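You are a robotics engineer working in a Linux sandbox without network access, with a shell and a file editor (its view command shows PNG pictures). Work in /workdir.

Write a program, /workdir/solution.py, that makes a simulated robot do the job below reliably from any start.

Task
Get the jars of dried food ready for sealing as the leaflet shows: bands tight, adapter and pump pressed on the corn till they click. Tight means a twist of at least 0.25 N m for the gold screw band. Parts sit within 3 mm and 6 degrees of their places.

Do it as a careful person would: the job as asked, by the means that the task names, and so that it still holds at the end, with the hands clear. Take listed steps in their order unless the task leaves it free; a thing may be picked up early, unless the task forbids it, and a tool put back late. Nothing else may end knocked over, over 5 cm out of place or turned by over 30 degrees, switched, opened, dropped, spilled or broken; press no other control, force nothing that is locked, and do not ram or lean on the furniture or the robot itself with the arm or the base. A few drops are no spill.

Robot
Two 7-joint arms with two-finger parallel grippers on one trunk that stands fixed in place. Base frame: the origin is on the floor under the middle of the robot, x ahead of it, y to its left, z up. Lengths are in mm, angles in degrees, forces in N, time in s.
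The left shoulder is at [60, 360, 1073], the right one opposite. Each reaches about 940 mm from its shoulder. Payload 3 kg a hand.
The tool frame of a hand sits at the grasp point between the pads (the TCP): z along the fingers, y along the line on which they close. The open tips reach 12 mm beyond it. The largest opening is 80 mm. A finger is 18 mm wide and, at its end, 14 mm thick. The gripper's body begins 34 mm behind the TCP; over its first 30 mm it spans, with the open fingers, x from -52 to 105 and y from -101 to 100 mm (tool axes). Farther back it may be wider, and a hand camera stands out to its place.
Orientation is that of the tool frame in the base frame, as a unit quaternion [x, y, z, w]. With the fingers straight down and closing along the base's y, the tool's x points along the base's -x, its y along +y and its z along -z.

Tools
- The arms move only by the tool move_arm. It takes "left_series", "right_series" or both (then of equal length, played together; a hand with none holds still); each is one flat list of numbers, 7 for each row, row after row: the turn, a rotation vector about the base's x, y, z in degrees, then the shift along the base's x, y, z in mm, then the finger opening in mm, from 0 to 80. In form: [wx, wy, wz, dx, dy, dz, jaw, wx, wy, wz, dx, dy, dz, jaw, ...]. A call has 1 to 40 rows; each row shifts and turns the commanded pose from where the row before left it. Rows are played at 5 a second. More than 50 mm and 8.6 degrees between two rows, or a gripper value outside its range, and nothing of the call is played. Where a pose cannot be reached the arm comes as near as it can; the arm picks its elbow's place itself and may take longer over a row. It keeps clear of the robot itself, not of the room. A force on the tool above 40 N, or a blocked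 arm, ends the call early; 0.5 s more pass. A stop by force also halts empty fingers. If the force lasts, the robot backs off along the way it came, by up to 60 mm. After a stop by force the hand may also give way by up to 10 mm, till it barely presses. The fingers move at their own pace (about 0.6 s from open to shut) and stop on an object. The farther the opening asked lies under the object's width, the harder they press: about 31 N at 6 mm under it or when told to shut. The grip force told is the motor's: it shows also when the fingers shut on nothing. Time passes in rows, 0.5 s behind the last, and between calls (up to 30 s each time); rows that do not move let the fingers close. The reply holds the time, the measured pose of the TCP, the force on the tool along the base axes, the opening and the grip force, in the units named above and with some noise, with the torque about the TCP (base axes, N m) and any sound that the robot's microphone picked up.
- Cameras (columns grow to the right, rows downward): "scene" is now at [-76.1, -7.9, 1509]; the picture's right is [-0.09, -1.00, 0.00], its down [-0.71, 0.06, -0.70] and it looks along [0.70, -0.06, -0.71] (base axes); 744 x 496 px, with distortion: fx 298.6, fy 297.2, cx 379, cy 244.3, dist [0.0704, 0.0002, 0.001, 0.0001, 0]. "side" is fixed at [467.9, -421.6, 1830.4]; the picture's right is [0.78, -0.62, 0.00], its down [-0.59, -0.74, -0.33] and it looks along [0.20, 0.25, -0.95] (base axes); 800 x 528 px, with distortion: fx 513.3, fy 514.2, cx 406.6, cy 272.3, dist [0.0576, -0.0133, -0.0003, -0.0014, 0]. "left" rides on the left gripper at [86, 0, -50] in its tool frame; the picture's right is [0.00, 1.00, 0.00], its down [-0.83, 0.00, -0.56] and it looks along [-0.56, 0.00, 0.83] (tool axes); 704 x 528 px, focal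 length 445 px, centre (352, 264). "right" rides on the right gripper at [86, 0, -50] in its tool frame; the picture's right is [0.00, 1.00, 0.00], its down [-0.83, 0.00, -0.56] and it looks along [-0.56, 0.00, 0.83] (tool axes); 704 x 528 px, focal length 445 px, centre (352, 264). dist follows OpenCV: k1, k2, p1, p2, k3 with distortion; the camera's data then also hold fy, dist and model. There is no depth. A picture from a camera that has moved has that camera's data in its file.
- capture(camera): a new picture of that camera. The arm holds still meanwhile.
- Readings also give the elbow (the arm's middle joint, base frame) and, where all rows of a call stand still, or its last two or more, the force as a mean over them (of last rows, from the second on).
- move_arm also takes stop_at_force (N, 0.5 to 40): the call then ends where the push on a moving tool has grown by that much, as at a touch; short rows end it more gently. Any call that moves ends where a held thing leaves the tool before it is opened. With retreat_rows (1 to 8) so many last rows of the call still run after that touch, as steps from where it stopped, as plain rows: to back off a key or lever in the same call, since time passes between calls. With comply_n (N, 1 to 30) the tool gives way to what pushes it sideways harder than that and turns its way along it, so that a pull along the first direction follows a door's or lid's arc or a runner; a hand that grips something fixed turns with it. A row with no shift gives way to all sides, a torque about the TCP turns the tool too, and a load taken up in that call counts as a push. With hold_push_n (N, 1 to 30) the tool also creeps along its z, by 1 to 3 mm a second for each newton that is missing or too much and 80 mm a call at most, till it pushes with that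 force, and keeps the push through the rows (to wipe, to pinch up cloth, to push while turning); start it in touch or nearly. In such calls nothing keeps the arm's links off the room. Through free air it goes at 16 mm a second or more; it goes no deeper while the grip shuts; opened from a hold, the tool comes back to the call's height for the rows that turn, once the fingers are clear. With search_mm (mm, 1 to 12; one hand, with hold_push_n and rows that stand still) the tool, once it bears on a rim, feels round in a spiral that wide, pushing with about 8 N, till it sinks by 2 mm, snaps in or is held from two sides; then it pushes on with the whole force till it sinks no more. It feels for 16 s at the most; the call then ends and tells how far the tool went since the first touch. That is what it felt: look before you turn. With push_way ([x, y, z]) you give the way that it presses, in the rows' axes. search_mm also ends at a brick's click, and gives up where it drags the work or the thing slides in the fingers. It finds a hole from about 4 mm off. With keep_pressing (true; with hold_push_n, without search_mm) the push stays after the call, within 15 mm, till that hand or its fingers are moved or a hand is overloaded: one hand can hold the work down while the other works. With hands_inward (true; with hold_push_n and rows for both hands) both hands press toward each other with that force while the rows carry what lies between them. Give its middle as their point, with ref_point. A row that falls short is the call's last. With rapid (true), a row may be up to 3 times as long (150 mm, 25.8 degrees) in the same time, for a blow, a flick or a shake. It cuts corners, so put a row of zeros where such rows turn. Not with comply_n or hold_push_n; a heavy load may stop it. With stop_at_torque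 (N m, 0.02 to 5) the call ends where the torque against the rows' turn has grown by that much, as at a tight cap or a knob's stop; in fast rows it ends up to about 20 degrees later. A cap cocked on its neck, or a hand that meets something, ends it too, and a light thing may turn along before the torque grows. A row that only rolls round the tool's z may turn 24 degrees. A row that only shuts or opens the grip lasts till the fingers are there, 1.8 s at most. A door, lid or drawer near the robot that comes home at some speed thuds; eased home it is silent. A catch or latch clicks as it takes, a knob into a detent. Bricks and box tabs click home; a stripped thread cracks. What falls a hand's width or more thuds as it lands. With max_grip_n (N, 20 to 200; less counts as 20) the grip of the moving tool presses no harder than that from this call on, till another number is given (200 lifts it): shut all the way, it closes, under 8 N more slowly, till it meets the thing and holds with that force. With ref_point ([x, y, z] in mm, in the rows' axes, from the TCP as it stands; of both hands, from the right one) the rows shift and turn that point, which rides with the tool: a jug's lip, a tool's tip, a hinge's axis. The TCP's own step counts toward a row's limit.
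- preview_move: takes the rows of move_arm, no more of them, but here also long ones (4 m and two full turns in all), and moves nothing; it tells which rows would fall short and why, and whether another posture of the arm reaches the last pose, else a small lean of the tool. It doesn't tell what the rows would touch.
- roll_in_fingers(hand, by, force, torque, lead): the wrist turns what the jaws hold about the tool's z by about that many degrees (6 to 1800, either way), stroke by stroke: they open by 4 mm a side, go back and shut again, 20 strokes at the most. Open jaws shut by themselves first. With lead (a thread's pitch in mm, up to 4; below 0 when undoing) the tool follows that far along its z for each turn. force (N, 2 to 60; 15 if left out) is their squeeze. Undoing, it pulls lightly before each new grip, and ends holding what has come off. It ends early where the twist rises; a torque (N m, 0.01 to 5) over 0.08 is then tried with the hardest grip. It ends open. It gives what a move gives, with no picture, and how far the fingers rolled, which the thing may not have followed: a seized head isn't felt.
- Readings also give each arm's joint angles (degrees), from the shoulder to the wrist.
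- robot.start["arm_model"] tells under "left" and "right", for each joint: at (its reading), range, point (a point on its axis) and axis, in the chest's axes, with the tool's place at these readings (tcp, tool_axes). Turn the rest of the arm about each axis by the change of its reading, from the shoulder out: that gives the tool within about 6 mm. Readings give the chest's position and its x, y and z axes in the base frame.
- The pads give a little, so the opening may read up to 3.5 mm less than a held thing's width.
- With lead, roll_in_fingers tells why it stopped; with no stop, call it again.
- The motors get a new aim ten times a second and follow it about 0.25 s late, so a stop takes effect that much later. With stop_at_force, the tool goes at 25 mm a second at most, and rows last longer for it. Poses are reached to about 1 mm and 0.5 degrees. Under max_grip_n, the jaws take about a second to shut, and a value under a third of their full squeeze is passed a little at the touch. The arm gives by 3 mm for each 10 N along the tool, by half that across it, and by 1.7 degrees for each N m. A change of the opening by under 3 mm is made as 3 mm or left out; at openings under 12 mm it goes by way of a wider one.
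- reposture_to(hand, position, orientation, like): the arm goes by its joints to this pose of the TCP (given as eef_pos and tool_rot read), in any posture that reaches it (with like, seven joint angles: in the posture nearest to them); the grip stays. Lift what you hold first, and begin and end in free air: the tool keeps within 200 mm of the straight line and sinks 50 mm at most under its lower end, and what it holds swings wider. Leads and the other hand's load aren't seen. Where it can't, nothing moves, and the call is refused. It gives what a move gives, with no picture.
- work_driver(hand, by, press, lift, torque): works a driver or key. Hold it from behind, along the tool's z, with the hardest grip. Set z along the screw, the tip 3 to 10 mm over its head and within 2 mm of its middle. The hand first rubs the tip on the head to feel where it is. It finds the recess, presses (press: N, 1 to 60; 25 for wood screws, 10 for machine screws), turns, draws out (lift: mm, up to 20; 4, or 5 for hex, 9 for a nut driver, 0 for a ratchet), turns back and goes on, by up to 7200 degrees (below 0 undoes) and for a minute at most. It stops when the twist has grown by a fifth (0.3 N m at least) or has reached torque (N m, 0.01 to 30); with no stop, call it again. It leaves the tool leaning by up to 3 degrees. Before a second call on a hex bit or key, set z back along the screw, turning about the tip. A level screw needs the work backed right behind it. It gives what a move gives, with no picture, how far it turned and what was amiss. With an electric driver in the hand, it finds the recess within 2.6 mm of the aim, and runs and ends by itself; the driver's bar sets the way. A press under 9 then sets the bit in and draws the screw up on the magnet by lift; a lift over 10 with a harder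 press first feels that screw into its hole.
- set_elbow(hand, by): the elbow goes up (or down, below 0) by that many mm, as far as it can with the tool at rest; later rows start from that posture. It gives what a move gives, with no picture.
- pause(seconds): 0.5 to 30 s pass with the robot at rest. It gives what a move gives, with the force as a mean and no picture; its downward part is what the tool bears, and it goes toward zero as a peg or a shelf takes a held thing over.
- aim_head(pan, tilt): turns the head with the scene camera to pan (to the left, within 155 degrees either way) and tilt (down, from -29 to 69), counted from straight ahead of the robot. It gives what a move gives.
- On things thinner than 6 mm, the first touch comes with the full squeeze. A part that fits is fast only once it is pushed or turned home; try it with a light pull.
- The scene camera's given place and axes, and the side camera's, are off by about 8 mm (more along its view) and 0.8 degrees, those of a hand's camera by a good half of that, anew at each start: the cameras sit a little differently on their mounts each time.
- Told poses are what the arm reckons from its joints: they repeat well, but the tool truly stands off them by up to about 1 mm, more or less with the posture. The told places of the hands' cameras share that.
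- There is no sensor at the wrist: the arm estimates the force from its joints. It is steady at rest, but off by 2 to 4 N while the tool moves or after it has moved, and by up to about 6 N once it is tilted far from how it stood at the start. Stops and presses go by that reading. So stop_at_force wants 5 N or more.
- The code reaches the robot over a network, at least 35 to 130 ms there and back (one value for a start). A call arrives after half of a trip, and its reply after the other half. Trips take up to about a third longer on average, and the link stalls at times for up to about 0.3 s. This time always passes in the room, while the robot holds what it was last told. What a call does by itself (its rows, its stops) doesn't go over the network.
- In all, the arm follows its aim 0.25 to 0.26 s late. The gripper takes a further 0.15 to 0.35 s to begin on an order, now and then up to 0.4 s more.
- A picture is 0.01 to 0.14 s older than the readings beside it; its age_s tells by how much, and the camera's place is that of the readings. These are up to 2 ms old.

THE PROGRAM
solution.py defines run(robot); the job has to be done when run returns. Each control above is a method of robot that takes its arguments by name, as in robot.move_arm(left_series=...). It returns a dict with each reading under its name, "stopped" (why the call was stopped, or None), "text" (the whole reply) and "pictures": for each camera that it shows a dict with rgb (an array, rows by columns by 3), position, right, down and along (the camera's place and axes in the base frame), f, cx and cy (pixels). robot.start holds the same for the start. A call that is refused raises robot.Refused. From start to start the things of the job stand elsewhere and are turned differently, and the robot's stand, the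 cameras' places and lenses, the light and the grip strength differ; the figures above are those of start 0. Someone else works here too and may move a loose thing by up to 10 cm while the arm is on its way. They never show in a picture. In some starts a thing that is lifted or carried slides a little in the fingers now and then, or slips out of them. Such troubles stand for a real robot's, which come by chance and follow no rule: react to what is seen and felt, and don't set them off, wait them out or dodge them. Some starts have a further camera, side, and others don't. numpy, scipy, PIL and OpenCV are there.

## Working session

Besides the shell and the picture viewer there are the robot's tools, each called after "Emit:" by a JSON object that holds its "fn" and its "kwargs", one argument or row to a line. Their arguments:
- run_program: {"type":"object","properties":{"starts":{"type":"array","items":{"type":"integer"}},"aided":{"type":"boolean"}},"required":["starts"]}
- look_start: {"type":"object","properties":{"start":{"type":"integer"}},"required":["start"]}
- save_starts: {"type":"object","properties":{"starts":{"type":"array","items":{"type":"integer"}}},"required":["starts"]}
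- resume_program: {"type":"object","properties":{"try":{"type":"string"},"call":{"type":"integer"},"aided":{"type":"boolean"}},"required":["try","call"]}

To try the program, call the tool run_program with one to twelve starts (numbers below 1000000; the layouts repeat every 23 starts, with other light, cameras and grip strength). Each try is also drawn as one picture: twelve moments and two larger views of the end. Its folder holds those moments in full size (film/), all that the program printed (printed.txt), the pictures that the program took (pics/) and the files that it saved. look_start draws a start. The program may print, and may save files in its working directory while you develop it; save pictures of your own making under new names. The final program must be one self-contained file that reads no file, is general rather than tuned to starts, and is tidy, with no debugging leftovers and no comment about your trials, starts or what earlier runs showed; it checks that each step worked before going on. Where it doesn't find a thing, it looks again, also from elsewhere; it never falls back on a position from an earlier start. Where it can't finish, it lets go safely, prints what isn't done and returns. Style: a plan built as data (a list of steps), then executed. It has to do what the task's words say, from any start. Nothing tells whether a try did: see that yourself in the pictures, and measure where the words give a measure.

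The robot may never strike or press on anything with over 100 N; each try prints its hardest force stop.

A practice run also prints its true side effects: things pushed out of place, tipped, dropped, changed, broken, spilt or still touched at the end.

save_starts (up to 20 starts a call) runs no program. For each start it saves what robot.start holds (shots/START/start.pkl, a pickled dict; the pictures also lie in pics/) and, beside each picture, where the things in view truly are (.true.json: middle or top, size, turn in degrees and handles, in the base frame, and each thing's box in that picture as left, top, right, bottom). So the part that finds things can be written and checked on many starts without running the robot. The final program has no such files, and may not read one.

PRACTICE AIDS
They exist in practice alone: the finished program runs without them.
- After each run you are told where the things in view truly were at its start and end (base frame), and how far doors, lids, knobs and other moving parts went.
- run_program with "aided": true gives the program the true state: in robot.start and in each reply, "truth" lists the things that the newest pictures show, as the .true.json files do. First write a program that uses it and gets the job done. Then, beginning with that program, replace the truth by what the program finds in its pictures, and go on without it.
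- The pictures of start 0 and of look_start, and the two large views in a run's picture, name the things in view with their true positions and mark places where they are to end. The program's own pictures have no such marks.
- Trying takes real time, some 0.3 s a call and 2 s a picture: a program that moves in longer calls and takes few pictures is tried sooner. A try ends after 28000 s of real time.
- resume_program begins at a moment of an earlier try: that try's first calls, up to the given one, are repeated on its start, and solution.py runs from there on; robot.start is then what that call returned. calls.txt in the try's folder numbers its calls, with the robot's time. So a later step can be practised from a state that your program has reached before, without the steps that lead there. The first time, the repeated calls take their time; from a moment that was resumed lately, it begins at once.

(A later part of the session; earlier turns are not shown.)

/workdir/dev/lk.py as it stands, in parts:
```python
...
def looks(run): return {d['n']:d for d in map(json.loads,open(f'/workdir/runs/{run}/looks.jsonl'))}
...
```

Emit:
{"fn": "run_program", "kwargs": {
  "starts": [136,142,41,43,40,31],
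  "aided": true
}}

```text
start 136: the program ran to its end; ended at 1334 s after 597 calls; force stops 0; side effects: none; picture: runs/087_start136/film.png
truly, at the start (base frame, mm): jar holder middle [663.0, -117.0, 758.0], turned -85.0 degrees; jar of dried corn middle [591.0, 85.0, 793.0], turned -90.0 degrees; oxygen absorber middle [512.0, 161.0, 748.0], turned -11.0 degrees; gold jar lid middle [586.0, -329.0, 758.0], turned -88.0 degrees; jar of dried peas middle [591.0, 185.0, 793.0], turned -90.0 degrees; oxygen absorber middle [555.0, 317.0, 752.0], turned 20.0 degrees; gold jar lid middle [590.0, -429.0, 758.0], turned -88.0 degrees; jar of dried carrots middle [695.0, 85.0, 793.0], turned -90.0 degrees; oxygen absorber middle [717.0, 318.0, 752.0], turned 78.0 degrees; gold jar lid middle [690.0, -325.0, 758.0], turned -88.0 degrees; jar of dried beets middle [695.0, 185.0, 793.0], turned -90.0 degrees; oxygen absorber middle [787.0, 227.0, 752.0], turned 35.0 degrees; gold jar lid middle [694.0, -425.0, 758.0], turned -88.0 degrees; gold screw band middle [593.0, -529.0, 753.0], turned -88.0 degrees; gold screw band middle [718.0, -520.0, 753.0], turned -53.0 degrees; gold screw band middle [817.0, -525.0, 753.0], turned 93.0 degrees
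truly, at the end (base frame, mm): jar holder middle [663.0, -117.0, 758.0], turned -85.0 degrees; jar of dried corn middle [614.0, -179.0, 808.0], turned -180.0 degrees; oxygen absorber middle [614.0, -178.0, 835.0], turned -141.0 degrees; gold jar lid middle [727.0, -170.0, 857.0], turned 165.0 degrees; jar of dried peas middle [603.0, -65.0, 808.0], turned -174.0 degrees; oxygen absorber middle [727.0, -169.0, 835.0], turned 174.0 degrees; gold jar lid middle [614.0, -179.0, 857.0], turned -8.0 degrees; jar of dried carrots middle [718.0, -56.0, 808.0], turned 179.0 degrees; oxygen absorber middle [717.0, -56.0, 835.0], turned 108.0 degrees; gold jar lid middle [718.0, -56.0, 857.0], turned 179.0 degrees; jar of dried beets middle [727.0, -169.0, 808.0], turned 84.0 degrees; oxygen absorber middle [601.0, -64.0, 835.0], turned -21.0 degrees; gold jar lid middle [651.0, 61.0, 748.0], turned -99.0 degrees; gold screw band middle [718.0, -56.0, 852.0], turned 75.0 degrees; gold screw band middle [603.0, -65.0, 852.0], turned -94.0 degrees; gold screw band middle [727.0, -169.0, 852.0], turned -138.0 degrees
screw a band on the beets: the jaws shut to 0 mm instead of 72 mm
push the trays back: the tray does not slide
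The jars are ready for sealing.

start 142: the program ran to its end; ended at 1186 s after 537 calls; force stops 0; side effects: none; picture: runs/087_start142/film.png
truly, at the start (base frame, mm): jar holder middle [698.0, -13.0, 758.0], turned 176.0 degrees; jar of dried corn middle [570.0, 188.0, 793.0], turned -93.0 degrees; oxygen absorber middle [580.0, 390.0, 752.0], turned -90.0 degrees; gold jar lid middle [588.0, -217.0, 758.0], turned -93.0 degrees; jar of dried peas middle [591.0, 285.0, 793.0], turned -90.0 degrees; oxygen absorber middle [650.0, 390.0, 752.0], turned -90.0 degrees; gold jar lid middle [582.0, -317.0, 758.0], turned -93.0 degrees; jar of dried carrots middle [695.0, 185.0, 793.0], turned -90.0 degrees; oxygen absorber middle [778.0, 304.0, 752.0], turned -131.0 degrees; gold jar lid middle [692.0, -223.0, 758.0], turned -93.0 degrees; jar of dried beets middle [695.0, 285.0, 793.0], turned -90.0 degrees; oxygen absorber middle [837.0, 382.0, 752.0], turned 126.0 degrees; gold jar lid middle [686.0, -323.0, 758.0], turned -93.0 degrees; gold screw band middle [576.0, -417.0, 753.0], turned -93.0 degrees; gold screw band middle [680.0, -423.0, 753.0], turned -93.0 degrees; gold screw band middle [791.0, -422.0, 753.0], turned 42.0 degrees
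truly, at the end (base frame, mm): jar holder middle [676.0, -19.0, 758.0], turned 166.0 degrees; jar of dried corn middle [632.0, 48.0, 808.0], turned -86.0 degrees; oxygen absorber middle [717.0, -91.0, 835.0], turned 111.0 degrees; gold jar lid middle [605.0, -64.0, 857.0], turned -134.0 degrees; jar of dried peas middle [744.0, 19.0, 808.0], turned -75.0 degrees; oxygen absorber middle [631.0, 46.0, 835.0], turned -97.0 degrees; gold jar lid middle [632.0, 49.0, 857.0], turned 3.0 degrees; jar of dried carrots middle [717.0, -91.0, 808.0], turned 130.0 degrees; oxygen absorber middle [744.0, 19.0, 835.0], turned -155.0 degrees; gold jar lid middle [716.0, -91.0, 857.0], turned 135.0 degrees; jar of dried beets middle [605.0, -64.0, 808.0], turned -119.0 degrees; oxygen absorber middle [604.0, -64.0, 835.0], turned 46.0 degrees; gold jar lid middle [744.0, 19.0, 857.0], turned 51.0 degrees; gold screw band middle [605.0, -64.0, 852.0], turned -48.0 degrees; gold screw band middle [744.0, 19.0, 852.0], turned 117.0 degrees; gold screw band middle [717.0, -91.0, 852.0], turned 67.0 degrees
bring the holder within reach: the jaws shut to 0 mm instead of 42 mm
The jars are ready for sealing.

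start 41: the program ran to its end; ended at 1476 s after 626 calls; force stops 0; side effects: none; picture: runs/087_start41/film.png
truly, at the start (base frame, mm): jar holder middle [767.0, -92.0, 758.0], turned -90.0 degrees; jar of dried corn middle [664.0, 116.0, 793.0], turned -78.0 degrees; oxygen absorber middle [618.0, 330.0, 752.0], turned 168.0 degrees; gold jar lid middle [641.0, -275.0, 758.0], turned -90.0 degrees; jar of dried peas middle [631.0, 209.0, 793.0], turned -166.0 degrees; oxygen absorber middle [679.0, 329.0, 752.0], turned -78.0 degrees; gold jar lid middle [641.0, -375.0, 758.0], turned -90.0 degrees; jar of dried carrots middle [766.0, 137.0, 793.0], turned -78.0 degrees; oxygen absorber middle [752.0, 367.0, 752.0], turned -23.0 degrees; gold jar lid middle [745.0, -275.0, 758.0], turned -90.0 degrees; jar of dried beets middle [745.0, 235.0, 793.0], turned -78.0 degrees; oxygen absorber middle [832.0, 301.0, 752.0], turned -67.0 degrees; gold jar lid middle [745.0, -375.0, 758.0], turned -90.0 degrees; gold screw band middle [641.0, -475.0, 753.0], turned -90.0 degrees; gold screw band middle [745.0, -475.0, 753.0], turned -90.0 degrees; gold screw band middle [840.0, -426.0, 753.0], turned 173.0 degrees
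truly, at the end (base frame, mm): jar holder middle [692.0, -83.0, 758.0], turned -90.0 degrees; jar of dried corn middle [638.0, -140.0, 808.0], turned -48.0 degrees; gold jar lid middle [752.0, -141.0, 857.0], turned -107.0 degrees; jar of dried peas middle [638.0, -26.0, 808.0], turned 75.0 degrees; oxygen absorber middle [638.0, -141.0, 835.0], turned -79.0 degrees; gold jar lid middle [638.0, -140.0, 857.0], turned -69.0 degrees; jar of dried carrots middle [753.0, -26.0, 808.0], turned 176.0 degrees; oxygen absorber middle [752.0, -140.0, 835.0], turned 179.0 degrees; gold jar lid middle [753.0, -26.0, 857.0], turned -95.0 degrees; jar of dried beets middle [752.0, -141.0, 808.0], turned 104.0 degrees; oxygen absorber middle [641.0, -28.0, 835.0], turned -178.0 degrees; gold jar lid middle [638.0, -26.0, 857.0], turned -161.0 degrees; gold screw band middle [752.0, -141.0, 852.0], turned -23.0 degrees; gold screw band middle [638.0, -26.0, 852.0], turned -99.0 degrees; gold screw band middle [753.0, -26.0, 852.0], turned -9.0 degrees; teal jar adapter middle [638.0, -140.0, 866.0], turned -80.0 degrees
press the pump into the adapter: the pump is out of reach
press the pump into the adapter: the pump is out of reach
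press the pump into the adapter: the pump is out of reach
press the pump into the adapter: the pump is out of reach
press the pump into the adapter: the pump is out of reach
press the pump into the adapter: the pump is out of reach
press the pump into the adapter: the pump is out of reach
press the pump into the adapter: the pump is out of reach
Not done: press the pump into the adapter

start 43: the program ran to its end; ended at 1127 s after 528 calls; force stops 0; side effects: none; picture: runs/087_start43/film.png
truly, at the start (base frame, mm): jar holder middle [712.0, -120.0, 758.0], turned -7.0 degrees; jar of dried corn middle [535.0, 71.0, 793.0], turned -109.0 degrees; oxygen absorber middle [530.0, 290.0, 752.0], turned -90.0 degrees; gold jar lid middle [541.0, -325.0, 758.0], turned -90.0 degrees; jar of dried peas middle [533.0, 200.0, 793.0], turned -46.0 degrees; oxygen absorber middle [588.0, 311.0, 752.0], turned 167.0 degrees; gold jar lid middle [541.0, -425.0, 758.0], turned -90.0 degrees; jar of dried carrots middle [645.0, 85.0, 793.0], turned -90.0 degrees; oxygen absorber middle [722.0, 218.0, 752.0], turned 169.0 degrees; gold jar lid middle [645.0, -325.0, 758.0], turned -90.0 degrees; jar of dried beets middle [645.0, 185.0, 793.0], turned -90.0 degrees; oxygen absorber middle [742.0, 301.0, 752.0], turned -116.0 degrees; gold jar lid middle [645.0, -425.0, 758.0], turned -90.0 degrees; gold screw band middle [541.0, -525.0, 753.0], turned -90.0 degrees; gold screw band middle [645.0, -525.0, 753.0], turned -90.0 degrees; gold screw band middle [746.0, -451.0, 753.0], turned -139.0 degrees
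truly, at the end (base frame, mm): jar holder middle [673.0, -119.0, 758.0], turned -7.0 degrees; jar of dried corn middle [723.0, -180.0, 808.0], turned -78.0 degrees; gold jar lid middle [738.0, -67.0, 857.0], turned -127.0 degrees; jar of dried peas middle [610.0, -167.0, 808.0], turned -129.0 degrees; oxygen absorber middle [737.0, -67.0, 835.0], turned 179.0 degrees; gold jar lid middle [723.0, -180.0, 857.0], turned -80.0 degrees; jar of dried carrots middle [624.0, -53.0, 808.0], turned -157.0 degrees; oxygen absorber middle [610.0, -167.0, 835.0], turned 156.0 degrees; gold jar lid middle [624.0, -52.0, 857.0], turned 133.0 degrees; jar of dried beets middle [738.0, -67.0, 808.0], turned 142.0 degrees; oxygen absorber middle [724.0, -181.0, 835.0], turned 125.0 degrees; gold jar lid middle [610.0, -167.0, 857.0], turned -111.0 degrees; gold screw band middle [738.0, -67.0, 852.0], turned -38.0 degrees; gold screw band middle [624.0, -53.0, 852.0], turned -82.0 degrees; gold screw band middle [610.0, -167.0, 852.0], turned -80.0 degrees; teal jar adapter middle [723.0, -180.0, 866.0], turned -79.0 degrees
stand the corn in the holder: the corn is not to be seen where it was
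The jars are ready for sealing.

start 40: the program ran to its end; ended at 1064 s after 504 calls; force stops 0; side effects: none; picture: runs/087_start40/film.png
truly, at the start (base frame, mm): jar holder middle [620.0, -68.0, 758.0], turned -176.0 degrees; jar of dried corn middle [591.0, 135.0, 793.0], turned -90.0 degrees; oxygen absorber middle [576.0, 312.0, 752.0], turned 160.0 degrees; gold jar lid middle [602.0, -277.0, 758.0], turned -87.0 degrees; jar of dried peas middle [605.0, 229.0, 793.0], turned -6.0 degrees; oxygen absorber middle [634.0, 317.0, 752.0], turned 99.0 degrees; gold jar lid middle [608.0, -377.0, 758.0], turned -87.0 degrees; jar of dried carrots middle [695.0, 135.0, 793.0], turned -90.0 degrees; oxygen absorber middle [776.0, 281.0, 752.0], turned -176.0 degrees; gold jar lid middle [706.0, -271.0, 758.0], turned -87.0 degrees; jar of dried beets middle [695.0, 235.0, 793.0], turned -90.0 degrees; oxygen absorber middle [837.0, 338.0, 752.0], turned -155.0 degrees; gold jar lid middle [711.0, -371.0, 758.0], turned -87.0 degrees; gold screw band middle [613.0, -476.0, 753.0], turned -87.0 degrees; gold screw band middle [717.0, -470.0, 753.0], turned -87.0 degrees; gold screw band middle [826.0, -384.0, 753.0], turned -132.0 degrees
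truly, at the end (base frame, mm): jar holder middle [620.0, -68.0, 758.0], turned -176.0 degrees; jar of dried corn middle [559.0, -18.0, 808.0], turned -110.0 degrees; oxygen absorber middle [559.0, -18.0, 835.0], turned 121.0 degrees; gold jar lid middle [566.0, -132.0, 857.0], turned 162.0 degrees; jar of dried peas middle [674.0, -11.0, 808.0], turned 44.0 degrees; oxygen absorber middle [680.0, -125.0, 835.0], turned 25.0 degrees; gold jar lid middle [559.0, -18.0, 857.0], turned -76.0 degrees; jar of dried carrots middle [681.0, -125.0, 808.0], turned 18.0 degrees; oxygen absorber middle [674.0, -11.0, 835.0], turned -134.0 degrees; gold jar lid middle [681.0, -125.0, 857.0], turned 102.0 degrees; jar of dried beets middle [566.0, -132.0, 808.0], turned 175.0 degrees; oxygen absorber middle [567.0, -132.0, 835.0], turned 50.0 degrees; gold jar lid middle [674.0, -11.0, 857.0], turned -106.0 degrees; gold screw band middle [566.0, -132.0, 852.0], turned 73.0 degrees; gold screw band middle [674.0, -11.0, 852.0], turned -31.0 degrees; gold screw band middle [681.0, -125.0, 852.0], turned -68.0 degrees
The jars are ready for sealing.

start 31: the program ran to its end; ended at 1024 s after 499 calls; force stops 1, the hardest at 40 N; side effects: none; picture: runs/087_start31/film.png
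truly, at the start (base frame, mm): jar holder middle [693.0, -30.0, 758.0], turned -92.0 degrees; jar of dried corn middle [541.0, 185.0, 793.0], turned -90.0 degrees; oxygen absorber middle [526.0, 411.0, 752.0], turned -61.0 degrees; gold jar lid middle [521.0, -227.0, 758.0], turned -89.0 degrees; jar of dried peas middle [541.0, 285.0, 793.0], turned -90.0 degrees; oxygen absorber middle [617.0, 404.0, 752.0], turned -12.0 degrees; gold jar lid middle [522.0, -327.0, 758.0], turned -89.0 degrees; jar of dried carrots middle [645.0, 185.0, 793.0], turned -90.0 degrees; oxygen absorber middle [676.0, 370.0, 752.0], turned 167.0 degrees; gold jar lid middle [625.0, -226.0, 758.0], turned -89.0 degrees; jar of dried beets middle [645.0, 285.0, 793.0], turned -90.0 degrees; oxygen absorber middle [771.0, 380.0, 752.0], turned -63.0 degrees; gold jar lid middle [626.0, -326.0, 758.0], turned -89.0 degrees; gold screw band middle [523.0, -427.0, 753.0], turned -89.0 degrees; gold screw band middle [627.0, -426.0, 753.0], turned -89.0 degrees; gold screw band middle [715.0, -387.0, 753.0], turned -83.0 degrees
truly, at the end (base frame, mm): jar holder middle [679.0, -26.0, 758.0], turned -92.0 degrees; jar of dried corn middle [622.0, -82.0, 808.0], turned -160.0 degrees; oxygen absorber middle [737.0, -86.0, 835.0], turned 148.0 degrees; gold jar lid middle [737.0, -85.0, 857.0], turned -125.0 degrees; jar of dried peas middle [628.0, 34.0, 808.0], turned -133.0 degrees; oxygen absorber middle [623.0, -82.0, 835.0], turned 28.0 degrees; gold jar lid middle [623.0, -81.0, 857.0], turned -70.0 degrees; jar of dried carrots middle [742.0, 28.0, 808.0], turned 151.0 degrees; oxygen absorber middle [628.0, 34.0, 835.0], turned 143.0 degrees; gold jar lid middle [742.0, 28.0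, 857.0], turned -98.0 degrees; jar of dried beets middle [737.0, -85.0, 808.0], turned 87.0 degrees; oxygen absorber middle [742.0, 28.0, 835.0], turned -136.0 degrees; gold jar lid middle [628.0, 34.0, 857.0], turned -104.0 degrees; gold screw band middle [737.0, -85.0, 852.0], turned -40.0 degrees; gold screw band middle [742.0, 28.0, 852.0], turned 43.0 degrees; gold screw band middle [628.0, 34.0, 852.0], turned -4.0 degrees
The jars are ready for sealing.
```

```bash
cd /workdir; sed -n '/== lay a lid on the peas/,/== lay a lid on the corn/p;/== screw a band on the peas/,/== screw a band on the carrots/p' runs/087_start136/log.txt | cut -c1-165 | sed 's/j3 .* ey [-0-9]*//'
```

```text
== lay a lid on the peas (call 190)
   grasp 12 ('right', array([ 693.8, -424.3,  757.9]), 'lean 0 roll 21')
 #191 392s r move11 [ 694.  -424.1  830.4] F [-1 -1  1] Tz 0.04 w 80.1  
 #192 LOOK right
   sight lid [ 693.9 -423.5  757.9] tilt 0.0@63 e0.89 c1.00 err [-0.1  1.5 -0.1] moved [ 0.   0.9 -0. ]
 #193 396s r move15 stop_at_force=8 [ 694.1 -423.7  765.4] F [0 0 3] Tz 0.01 w 80.1  
 #194 398s r move2 max_grip_n=20 [ 694.2 -423.9  765.4] F [0 0 3] Tz 0.01 w 66.5  
 #195 399s r move2 max_grip_n=20 [ 694.2 -423.9  765.5] F [0 0 4] Tz 0.01 w 66.5  
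 #196 403s r move16 [609.4 -56.  929.1] F [-1 -1  1] Tz 0.01 w 66.5  
 #197 LOOK right
   load [-0.2  0.5  7.5] pitch -0.8 lid [609.1 -55.5 921.6] tilt 0.7@20 e0.72 c1.00 err [-0.9  1.5  0.6]
   sight peas [602.7 -62.6 808. ] tilt 0.0@-120 e0.98 c0.14 err [-0.3  1.4  0. ] moved [-0.6  1.2  0. ]
   sight peas [602.7 -62.6 808. ] tilt 0.0@-120 e0.98 c0.14 err [-0.3  1.4  0. ] moved [-0.6  1.2  0. ]
 #198 405s r move4 [602.7 -63.4 878. ] F [1 0 2] Tz -0.04 w 66.5  
 #199 406s r move3 stop_at_force=6 [603.3 -63.2 867. ] F [-1 -1  1] Tz -0.06 w 66.5  
 #200 408s r move2 [603.3 -63.2 867. ] F [-1 -2  2] Tz -0.05 w 80.1  
 #201 409s r move4 [602.1 -63.9 931.6] F [-1  0  1] Tz -0.07 w 80.1  
 #202 LOOK right
   sight lid [602.8 -62.8 857.2] tilt 0.0@58 e0.86 c0.99 err [-0.2  1.2  0.2] moved [ 0.2 -0.1 -0. ]
== lay a lid on the corn (call 202)
== screw a band on the peas (call 238)
   grasp 19 ('right', array([ 717.9, -519. ,  752.9]), 'lean 0 roll 89')
 #239 478s r move14 [ 717.4 -519.6  823.8] F [0 0 1] Tz -0.08 w 80.1  
 #240 LOOK right
   sight band [ 717.6 -518.2  751.1] tilt 0.3@-54 e0.92 c1.00 err [-0.4  1.8 -1.9] moved [-0.2  0.8 -1.8]
 #241 482s r move15 stop_at_force=8 [ 718.3 -517.9  756.5] F [1 0 4] Tz 0.00 w 80.1  
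 #242 484s r move2 max_grip_n=200 [ 717.4 -518.2  756.6] F [ 1 -2  4] Tz -0.02 w 71.8  
 #243 484s r move2 max_grip_n=200 [ 717.5 -518.2  756.5] F [ 2 -2  5] Tz 0.00 w 71.8  
 #244 489s r move19 [614.9 -47.5 931.7] F [-1  0  0] Tz -0.09 w 71.8  
 #245 LOOK right
   load [1.1 0.2 3.9] pitch -1.2 band [614.  -48.2 927.3] tilt 1.2@39 e0.87 c0.35 err [ 0.   1.8 -0.7]
   sight lid [602.9 -63.  857.2] tilt 0.0@-71 e0.80 c0.99 err [-0.1  1.   0.2] moved [ 0.2 -0.3  0. ]
   sight lid [602.9 -63.  857.2] tilt 0.0@-71 e0.80 c0.99 err [-0.1  1.   0.2] moved [ 0.2 -0.3  0. ]
 #246 491s r move4 [603.5 -63.1 877.7] F [ 0 -1  1] Tz 0.01 w 71.8  
 #247 492s r move3 stop_at_force=6 [604.  -62.1 865.8] F [1 1 1] Tz -0.04 w 71.8  
 #248 LOOK right
   load [1.  0.3 4. ] pitch -1.3 band [603.2 -62.6 861.3] tilt 0.3@51 e0.75 c0.16 err [ 0.2  1.4 -0.7]
 #249 494s r move2 [604.  -62.3 865.8] F [1 1 1] Tz -0.04 w 80.1  
 #250 495s r move4 [603.3 -62.5 930.8] F [-1  0  0] Tz -0.08 w 80.1  
 #251 LOOK right
   band band [602.5 -62.5 856.3] tilt 0.0@61 e0.84 c0.11 err [-0.5  1.5  0.3]
 #252 500s r move20 [603.3 -62.3 924.1] F [0 0 1] Tz -0.02 w 80.1  
 #253 504s r move15 stop_at_force=8 [602.8 -63.5 861.5] F [-1  0  1] Tz 0.07 w 80.1  
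 #254 506s r move2 max_grip_n=200 [602.6 -63.3 861.5] F [-1  0  1] Tz 0.06 w 71.0  
 #255 507s r move2 max_grip_n=200 [602.6 -63.3 861.5] F [-1  0  1] Tz 0.06 w 71.0  
 #256 515s r move40 hold_push_n=8 stop_at_torque=0.75 [602.3 -63.5 856.8] F [ 0 -4  7] Tz -0.04 w 70.7  
 #257 516s r move1 [602.4 -63.4 856.9] F [-1 -4  7] Tz -0.06 w 70.7  
 #258 518s r move1 [602.6 -62.6 857. ] F [ 1 -2  2] Tz -0.06 w 70.7  
 #259 520s r move2 [602.6 -62.4 858. ] F [ 0 -1  1] Tz -0.05 w 80.1  
 #260 521s r move4 [602.4 -62.8 922.7] F [-1  0  0] Tz -0.13 w 80.1  
   twist ('r', 270, 8) -0.04
 #261 LOOK right
   band band [602.5 -63.3 851.5] tilt 0.0@19 e0.85 c0.10 err [-0.5  0.7 -0.5]
 #262 525s r move16 [602.6 -64.9 921.1] F [-1  0  1] Tz 0.00 w 80.1  
 #263 529s r move15 stop_at_force=8 [602.9 -63.  856.8] F [0 0 2] Tz -0.01 w 80.1  
 #264 531s r move2 max_grip_n=200 [602.7 -62.8 856.8] F [1 0 1] Tz -0.10 w 71.4  
 #265 532s r move2 max_grip_n=200 [602.7 -62.8 856.8] F [1 0 1] Tz -0.09 w 71.4  
 #266 536s r move16 hold_push_n=24 stop_at_torque=0.75 [605.  -62.6 852.1] F [-4  3 21] Tz 0.11 w 71.0  
 #267 537s r move2 [605.1 -63.8 851.1] F [-2  1 14] Tz -0.15 w 71.0  
 #268 538s r move3 [603.  -63.  850.6] F [ 2 -2  3] Tz -0.07 w 71.0  
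 #269 539s r move2 [603.2 -63.4 851.8] F [-1 -1  1] Tz -0.11 w 80.1  
 #270 541s r move4 [601.9 -63.4 916.9] F [ 1 -1  1] Tz -0.03 w 80.1  
   twist ('r', 30, 24, 6) 0.21
 #271 542s r move4 [602.9 -64.1 921.2] F [-1  0  0] Tz -0.10 w 80.1  
 #272 546s r move15 stop_at_force=8 [602.8 -62.7 857.3] F [-2  0  2] Tz 0.00 w 80.1  
 #273 548s r move2 max_grip_n=200 [602.9 -63.1 856.8] F [-1 -1  2] Tz -0.02 w 71.0  
 #274 548s r move2 max_grip_n=200 [602.8 -63.2 856.9] F [-1  0  2] Tz -0.02 w 70.7  
 #275 552s r move16 hold_push_n=24 stop_at_torque=0.75 [605.3 -63.1 853.6] F [-6  4 22] Tz 0.52 w 70.3   heard: thud
 #276 553s r move2 [605.3 -63.2 853.5] F [-4  2 16] Tz 0.33 w 70.3  
 #277 554s r move3 [604.  -63.9 853.6] F [ 1 -1  5] Tz 0.03 w 70.3  
 #278 556s r move2 [604.  -64.  853.5] F [ 0 -1  1] Tz 0.00 w 80.1  
 #279 558s r move4 [602.7 -64.6 916.5] F [ 0 -1  0] Tz -0.02 w 80.1  
   twist ('r', 30, 24, 7) 0.53
 #280 559s r move2 [602.7 -64.6 916.7] F [ 0 -1  1] Tz -0.01 w 56.0  
 #281 560s r move5 [602.2 -62.8 881.7] F [-1 -2 -1] Tz 0.04 w 56.0  
 #282 562s r move3 stop_at_force=8 [602.5 -62.8 872.5] F [-1  0  2] Tz -0.04 w 56.0  row 3 (right): TOUCH as was asked; the command
 #283 563s r move2 [602.6 -64.1 937.3] F [0 0 1] Tz -0.05 w 56.0  
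== screw a band on the carrots (call 283)
```

```bash
cd /workdir && sed -n '/== press the pump/,/TROUBLE/p' runs/087_start41/log.txt | grep -E "grasp [0-9]|survey|stop_at_force|hold_push|tray|TROUBLE" | cut -c1-150 | sed 's/j3 .* ey [-0-9]*//'; grep -B4 -A3 "40 N\|above 40\|force on the tool" runs/087_start31/log.txt | cut -c1-190
```

```text
   grasp 102 ('left', array([695.7, 172.9, 764.6]), 'lean 45 roll 151')
   grasp 104 ('right', array([ 824. , -325.7,  764.6]), 'lean 35 roll -166')
 #395 779s l move6 stop_at_force=6 [743.6 235.1 756. ] F [ 1 -3  4] Tz -0.09 w 50.4  row 6 (left): TOUCH as was asked; the commande
 #396 783s l move20 hold_push_n=12 [664.5 234.6 756.1] F [ 3 -3 12] Tz -0.24 w 50.1  
   tray [668.  233.6 751. ] 10 0.63
   survey left False stan1.2 pump1.1[929.  277.3 760.2]@-80
 #410 818s l move4 stop_at_force=5 [911.4 266.5 774. ] F [ 0 -2  2] Tz -0.11 w 66.0  
 #411 821s l move11 stop_at_force=15 [876.7 261.4 787.9] F [ 1 -2 -2] Tz -0.31 w 66.0  
   tray [668.  233.6 751. ] 10 0.63
   survey left False stan1.2 pump1.1[912.8 274.1 760.2]@-80
 #423 856s l move4 stop_at_force=5 [903.3 264.4 779.6] F [ 0 -2  2] Tz -0.05 w 48.0  
 #424 858s l move11 stop_at_force=15 [869.6 258.1 794.5] F [ 0 -2  0] Tz -0.29 w 48.0  
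   tray [668.  233.6 751. ] 10 0.63
   survey left False stan1.2 pump1.1[893.9 271.2 760.2]@-80
 #436 894s l move4 stop_at_force=5 [883.  261.  783.5] F [-1 -2  2] Tz -0.17 w 54.0  
 #437 896s l move11 stop_at_force=15 [850.8 255.9 798. ] F [ 0 -1  1] Tz -0.23 w 54.0  
   tray [668.  233.6 751. ] 10 0.62
   survey left False stan1.2 pump1.1[877.9 268.7 760.2]@-80
 #449 929s l move4 stop_at_force=5 [875.2 260.9 783. ] F [-1 -2  3] Tz -0.08 w 36.3  
 #450 932s l move11 stop_at_force=15 [843.6 255.9 798.7] F [-1 -2  0] Tz -0.27 w 36.3  
   tray [668.  233.6 751. ] 10 0.62
   survey left False stan1.2 pump1.1[862.6 266.1 760.2]@-81
   grasp 101 ('left', array([617.6, 173.9, 764.6]), 'lean 45 roll 90')
   grasp 104 ('right', array([ 824. , -325.7,  764.6]), 'lean 35 roll -166')
   !! TROUBLE the pump is out of reach
 #399 761s r move14 [ 529.8 -466.  1040.2] F [-2  2  2] Tz 0.15 w 52.2 j3 -8 ey -374 
 #400 764s l move12 [646.5 284.1 781.7] F [0 0 0] Tz -0.01 w 50.3 j3 -4 ey 316 
 #401 766s l move7 stop_at_force=6 [646.4 283.9 756.2] F [-1 -1  1] Tz 0.06 w 50.0 j3 -3 ey 313 row 7 (left): TOUCH as was asked; the commande
 #402 771s l move20 hold_push_n=12 [567.5 284.8 755.9] F [ 1  0 12] Tz 0.09 w 50.0 j3 -2 ey 317 
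 #403 772s l move1 [567.5 285.3 755.9] F [ 0 -1  0] Tz 0.02 w 50.3 j3 -2 ey 317 row 1 (left): the force on the tool passed its
 #404 773s l move2 [568.  285.4 759.5] F [ 0  1 -1] Tz -0.08 w 50.3 j3 -2 ey 317 
 #405 774s l move2 [567.9 285.5 759.5] F [ 0  1 -1] Tz -0.09 w 79.9 j3 -2 ey 317 
 #406 776s l move4 [567.8 285.3 824.2] F [-1  1 -2] Tz -0.03 w 79.9 j3 -3 ey 325 
```

```bash
cd /workdir && python dev/dy.py 087 | cut -c1-300; python - <<'E'
import json,numpy as np
for run,food,lo,hi in (('087_start136','peas',236,330),('087_start41','peas',100,330)):
  last=None
  for d in map(json.loads,open(f'/workdir/runs/{run}/looks.jsonl')):
    if lo<=d['n']<=hi:
        j=[t for t in d['truth'] if t['name'].endswith(food)]
        if j:
            j=j[0]; s=[(t['name'][-4:],np.subtract(t['centre'],j['centre']).tolist()) for t in d['truth'] if t is not j and np.hypot(*np.subtract(t['centre'],j['centre'])[:2])<30]
            if s!=last: print(run,d['n'],j['centre'],j['yaw'],s)
            last=s
E
sed -n '/== screw a band on the peas/,/== screw a band on the carrots/p' runs/087_start41/log.txt | cut -c1-150 | sed 's/j3 .* ey [-0-9]*//' | tail -n +9
```

```text
adapterP20 adapterP25 6 rms 1.1 yaw>1: 0
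bandP24 18 rms 1.3 yaw>1: 0 3.8,y-1,j-73:087_41#293 2.2,y0,j-54:087_136#285
bandP8 18 rms 0.9 yaw>1: 0
bandT 5 rms 0.4 yaw>1: 0
none 1869 rms 0.1 yaw>1: 0
pumpP12 2 rms 0.0 yaw>1: 0
pumpP20 2 rms 0.7 yaw>1: 0
pumpP20 pumpP25 3 rms 0.8 yaw>1: 0
pumpT 2 rms 0.0 yaw>1: 0
pumpT pumpP12 5 rms 0.0 yaw>1: 0
087_start136 238 [603.0, -64.0, 808.0] -116.0 [('rber', [0.0, 1.0, 27.0]), (' lid', [0.0, 0.0, 49.0])]
087_start136 245 [603.0, -64.0, 808.0] -116.0 [('rber', [0.0, 1.0, 27.0]), (' lid', [0.0, 0.0, 49.0]), ('band', [11.0, 14.0, 120.0])]
087_start136 248 [603.0, -64.0, 808.0] -116.0 [('rber', [0.0, 1.0, 27.0]), (' lid', [0.0, 0.0, 49.0]), ('band', [0.0, 0.0, 54.0])]
087_start136 251 [603.0, -64.0, 808.0] -116.0 [('rber', [0.0, 1.0, 27.0]), (' lid', [0.0, 0.0, 49.0]), ('band', [0.0, 0.0, 48.0])]
087_start136 261 [603.0, -64.0, 808.0] -120.0 [('rber', [0.0, 0.0, 27.0]), (' lid', [0.0, 0.0, 49.0]), ('band', [0.0, 0.0, 44.0])]
087_start136 285 [603.0, -65.0, 808.0] -174.0 [('rber', [-2.0, 1.0, 27.0]), ('band', [0.0, 0.0, 44.0])]
087_start41 104 [638.0, -25.0, 808.0] 156.0 []
087_start41 111 [638.0, -25.0, 808.0] 156.0 [('rber', [1.0, 1.0, 111.0])]
087_start41 116 [638.0, -25.0, 808.0] 156.0 [('rber', [0.0, 1.0, 27.0])]
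087_start41 191 [638.0, -25.0, 808.0] 156.0 [('rber', [0.0, 1.0, 27.0]), (' lid', [5.0, 7.0, 114.0])]
087_start41 196 [638.0, -25.0, 808.0] 156.0 [('rber', [0.0, 1.0, 27.0]), (' lid', [0.0, 0.0, 49.0])]
087_start41 239 [638.0, -25.0, 808.0] 156.0 [('rber', [0.0, 1.0, 27.0]), (' lid', [0.0, 0.0, 49.0]), ('band', [11.0, 15.0, 120.0])]
087_start41 244 [638.0, -25.0, 808.0] 156.0 [('rber', [0.0, 1.0, 27.0]), (' lid', [0.0, 1.0, 49.0]), ('band', [0.0, 0.0, 54.0])]
087_start41 246 [638.0, -25.0, 808.0] 156.0 [('rber', [0.0, 2.0, 27.0]), (' lid', [1.0, 1.0, 49.0]), ('band', [1.0, 1.0, 55.0])]
087_start41 249 [638.0, -25.0, 808.0] 156.0 [('rber', [0.0, 2.0, 27.0]), (' lid', [0.0, 0.0, 49.0]), ('band', [0.0, 0.0, 48.0])]
087_start41 259 [638.0, -24.0, 808.0] 148.0 [('rber', [-1.0, 2.0, 27.0]), (' lid', [0.0, 0.0, 49.0]), ('band', [0.0, 0.0, 44.0])]
087_start41 293 [638.0, -26.0, 808.0] 75.0 [('rber', [3.0, -2.0, 27.0]), (' lid', [0.0, 0.0, 49.0]), ('band', [0.0, 0.0, 44.0])]
 #238 484s r move19 [650.3  -8.9 932. ] F [0 0 2] Tz -0.08 w 71.4  
 #239 LOOK right
   load [0.  0.1 4.1] pitch -0.8 band [650.2  -8.9 927.4] tilt 0.9@43 e0.83 c0.37 err [ 1.2  1.1 -0.6]
   sight lid [638.7 -24.2 857.2] tilt 0.0@63 e0.84 c0.95 err [0.7 0.8 0.2] moved [ 0.4  0.2 -0. ]
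   sight lid [638.7 -24.2 857.2] tilt 0.0@63 e0.84 c0.95 err [0.7 0.8 0.2] moved [ 0.4  0.2 -0. ]
 #240 486s r move4 [638.5 -24.2 877.8] F [1 0 1] Tz 0.03 w 71.4  
 #241 487s r move3 stop_at_force=6 [639.2 -24.1 870.4] F [2 0 1] Tz -0.09 w 71.1  row 3 (right): TOUCH as was asked; the command
 #242 488s r move2 [638.3 -24.1 873. ] F [0 1 0] Tz -0.08 w 71.1  
 #243 489s r move2 stop_at_force=6 [638.9 -24.  866.4] F [2 0 0] Tz -0.18 w 71.1  
 #244 LOOK right
   load [0.1 0.5 3.5] pitch 4.8 band [638.5 -23.7 862.4] tilt 5.9@-128 e0.73 c0.22 err [0.5 1.3 0.4]
 #245 490s r move2 stop_at_force=8 [639.7 -22.4 866.7] F [1 0 1] Tz 0.08 w 71.1  
 #246 LOOK right
   load [0.7 0.5 2.4] pitch 5.8 band [638.7 -22.7 863.8] tilt 1.0@-160 e0.73 c0.27 err [-0.3  1.3  0.8]
 #247 492s r move2 [639.6 -22.5 866.7] F [1 0 1] Tz 0.08 w 80.1  
 #248 493s r move4 [643.5 -17.8 930.9] F [0 0 0] Tz -0.11 w 80.1  
 #249 LOOK right
   band band [638.2 -24.5 856.3] tilt 0.0@73 e0.74 c0.10 err [0.2 0.5 0.3]
 #250 499s r move21 [638.7 -24.3 924.2] F [2 1 2] Tz 0.13 w 80.1  
 #251 502s r move15 stop_at_force=8 [638.1 -24.7 861.9] F [0 0 1] Tz -0.06 w 80.1  
 #252 504s r move2 max_grip_n=200 [638.2 -24.7 861.8] F [0 0 1] Tz -0.04 w 70.8  
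 #253 505s r move2 max_grip_n=200 [638.2 -24.7 861.8] F [0 0 1] Tz -0.03 w 70.8  
 #254 514s r move40 hold_push_n=8 stop_at_torque=0.75 [638. -24. 857.] F [ 1 -1  8] Tz 0.08 w 70.8  
 #255 514s r move1 [638.1 -24.  857. ] F [0 0 6] Tz 0.04 w 70.8  
 #256 515s r move1 [638.1 -24.  857.1] F [1 1 2] Tz 0.07 w 70.8  
 #257 517s r move2 [638.1 -24.  857.1] F [1 1 2] Tz 0.07 w 80.1  
 #258 518s r move4 [637.5 -24.4 921.7] F [1 0 2] Tz -0.19 w 80.1  
   twist ('r', 270, 8) 0.06
 #259 LOOK right
   band band [637.9 -24.1 851.5] tilt 0.0@69 e0.79 c0.10 err [-0.1 -0.1 -0.5]
 #260 522s r move15 [638.5 -24.1 920.6] F [2 1 1] Tz 0.06 w 80.1  
 #261 526s r move15 stop_at_force=8 [638.  -23.7 855.8] F [1 0 2] Tz 0.13 w 80.1  
 #262 528s r move2 max_grip_n=200 [638.1 -24.1 856. ] F [0 1 0] Tz 0.11 w 71.7  
 #263 528s r move2 max_grip_n=200 [638.1 -24.1 856. ] F [0 1 0] Tz 0.12 w 71.7  
 #264 532s r move16 hold_push_n=24 stop_at_torque=0.75 [638.9 -24.3 853.2] F [-6  4 24] Tz 0.42 w 71.7  
 #265 533s r move2 [639.  -24.3 853.3] F [-5  4 18] Tz 0.24 w 71.7  
 #266 534s r move3 [638.  -24.9 853.5] F [2 2 4] Tz 0.19 w 71.7  
 #267 535s r move1 [638.1 -24.9 853.5] F [0 2 4] Tz 0.19 w 71.7  
 #268 536s r move2 [638.2 -24.7 852.3] F [1 2 1] Tz 0.12 w 80.1  
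 #269 538s r move4 [638.8 -24.6 916.1] F [2 1 2] Tz 0.02 w 80.1  
   twist ('r', 30, 24, 6) 0.30
 #270 539s r move4 [638.  -24.  922.1] F [0 0 1] Tz -0.13 w 80.1  
 #271 543s r move15 stop_at_force=8 [638.2 -24.4 855.6] F [1 1 3] Tz 0.09 w 80.1  
 #272 544s r move2 max_grip_n=200 [638.4 -24.6 855.6] F [1 0 3] Tz 0.06 w 70.8  
 #273 545s r move2 max_grip_n=200 [638.4 -24.6 855.6] F [1 1 3] Tz 0.05 w 70.8  
 #274 549s r move16 hold_push_n=24 stop_at_torque=0.75 [639.4 -24.2 853.6] F [-6  5 24] Tz 0.22 w 70.8  
 #275 550s r move2 [639.3 -24.2 853.6] F [-3  3 16] Tz -0.01 w 70.8  
 #276 551s r move3 [638.  -24.4 853.5] F [2 0 5] Tz -0.11 w 70.8  
 #277 553s r move2 [637.3 -24.4 852.2] F [1 1 1] Tz -0.08 w 80.1  
 #278 554s r move4 [637.1 -25.  917.3] F [2 0 0] Tz -0.08 w 80.1  
   twist ('r', 30, 24, 7) 0.23
 #279 555s r move4 [637.9 -24.2 920.2] F [1 0 2] Tz -0.03 w 80.1  
 #280 559s r move15 stop_at_force=8 [638.1 -24.2 856. ] F [1 1 1] Tz -0.12 w 80.1  
 #281 561s r move2 max_grip_n=200 [637.8 -23.9 856.1] F [1 1 1] Tz -0.13 w 71.1  
 #282 562s r move2 max_grip_n=200 [637.8 -23.9 856.1] F [1 1 1] Tz -0.12 w 71.1  
 #283 566s r move16 hold_push_n=24 stop_at_torque=0.75 [640.5 -23.9 853. ] F [-5  5 24] Tz 0.53 w 70.5  
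 #284 566s r move2 [640.4 -23.8 853. ] F [-1  5 17] Tz 0.33 w 70.5  
 #285 568s r move3 [638.9 -24.8 853.1] F [2 1 6] Tz 0.14 w 70.5  
 #286 569s r move2 [638.4 -24.3 852.9] F [1 1 5] Tz 0.10 w 79.8  
 #287 570s r move4 [637.7 -24.1 915.5] F [1 0 1] Tz -0.11 w 80.1  
   twist ('r', 30, 24, 8) 0.54
 #288 572s r move2 [637.6 -24.1 915.6] F [1 0 1] Tz -0.10 w 56.1  
 #289 573s r move6 [637.5 -24.2 881. ] F [1 0 1] Tz -0.17 w 56.1  
 #290 575s r move3 stop_at_force=8 [637.8 -24.2 872.7] F [1 1 1] Tz -0.08 w 56.1  row 3 (right): TOUCH as was asked; the command
 #291 576s r move2 [637.3 -24.5 936.1] F [1 0 1] Tz -0.08 w 56.1  
== screw a band on the carrots (call 291)
```

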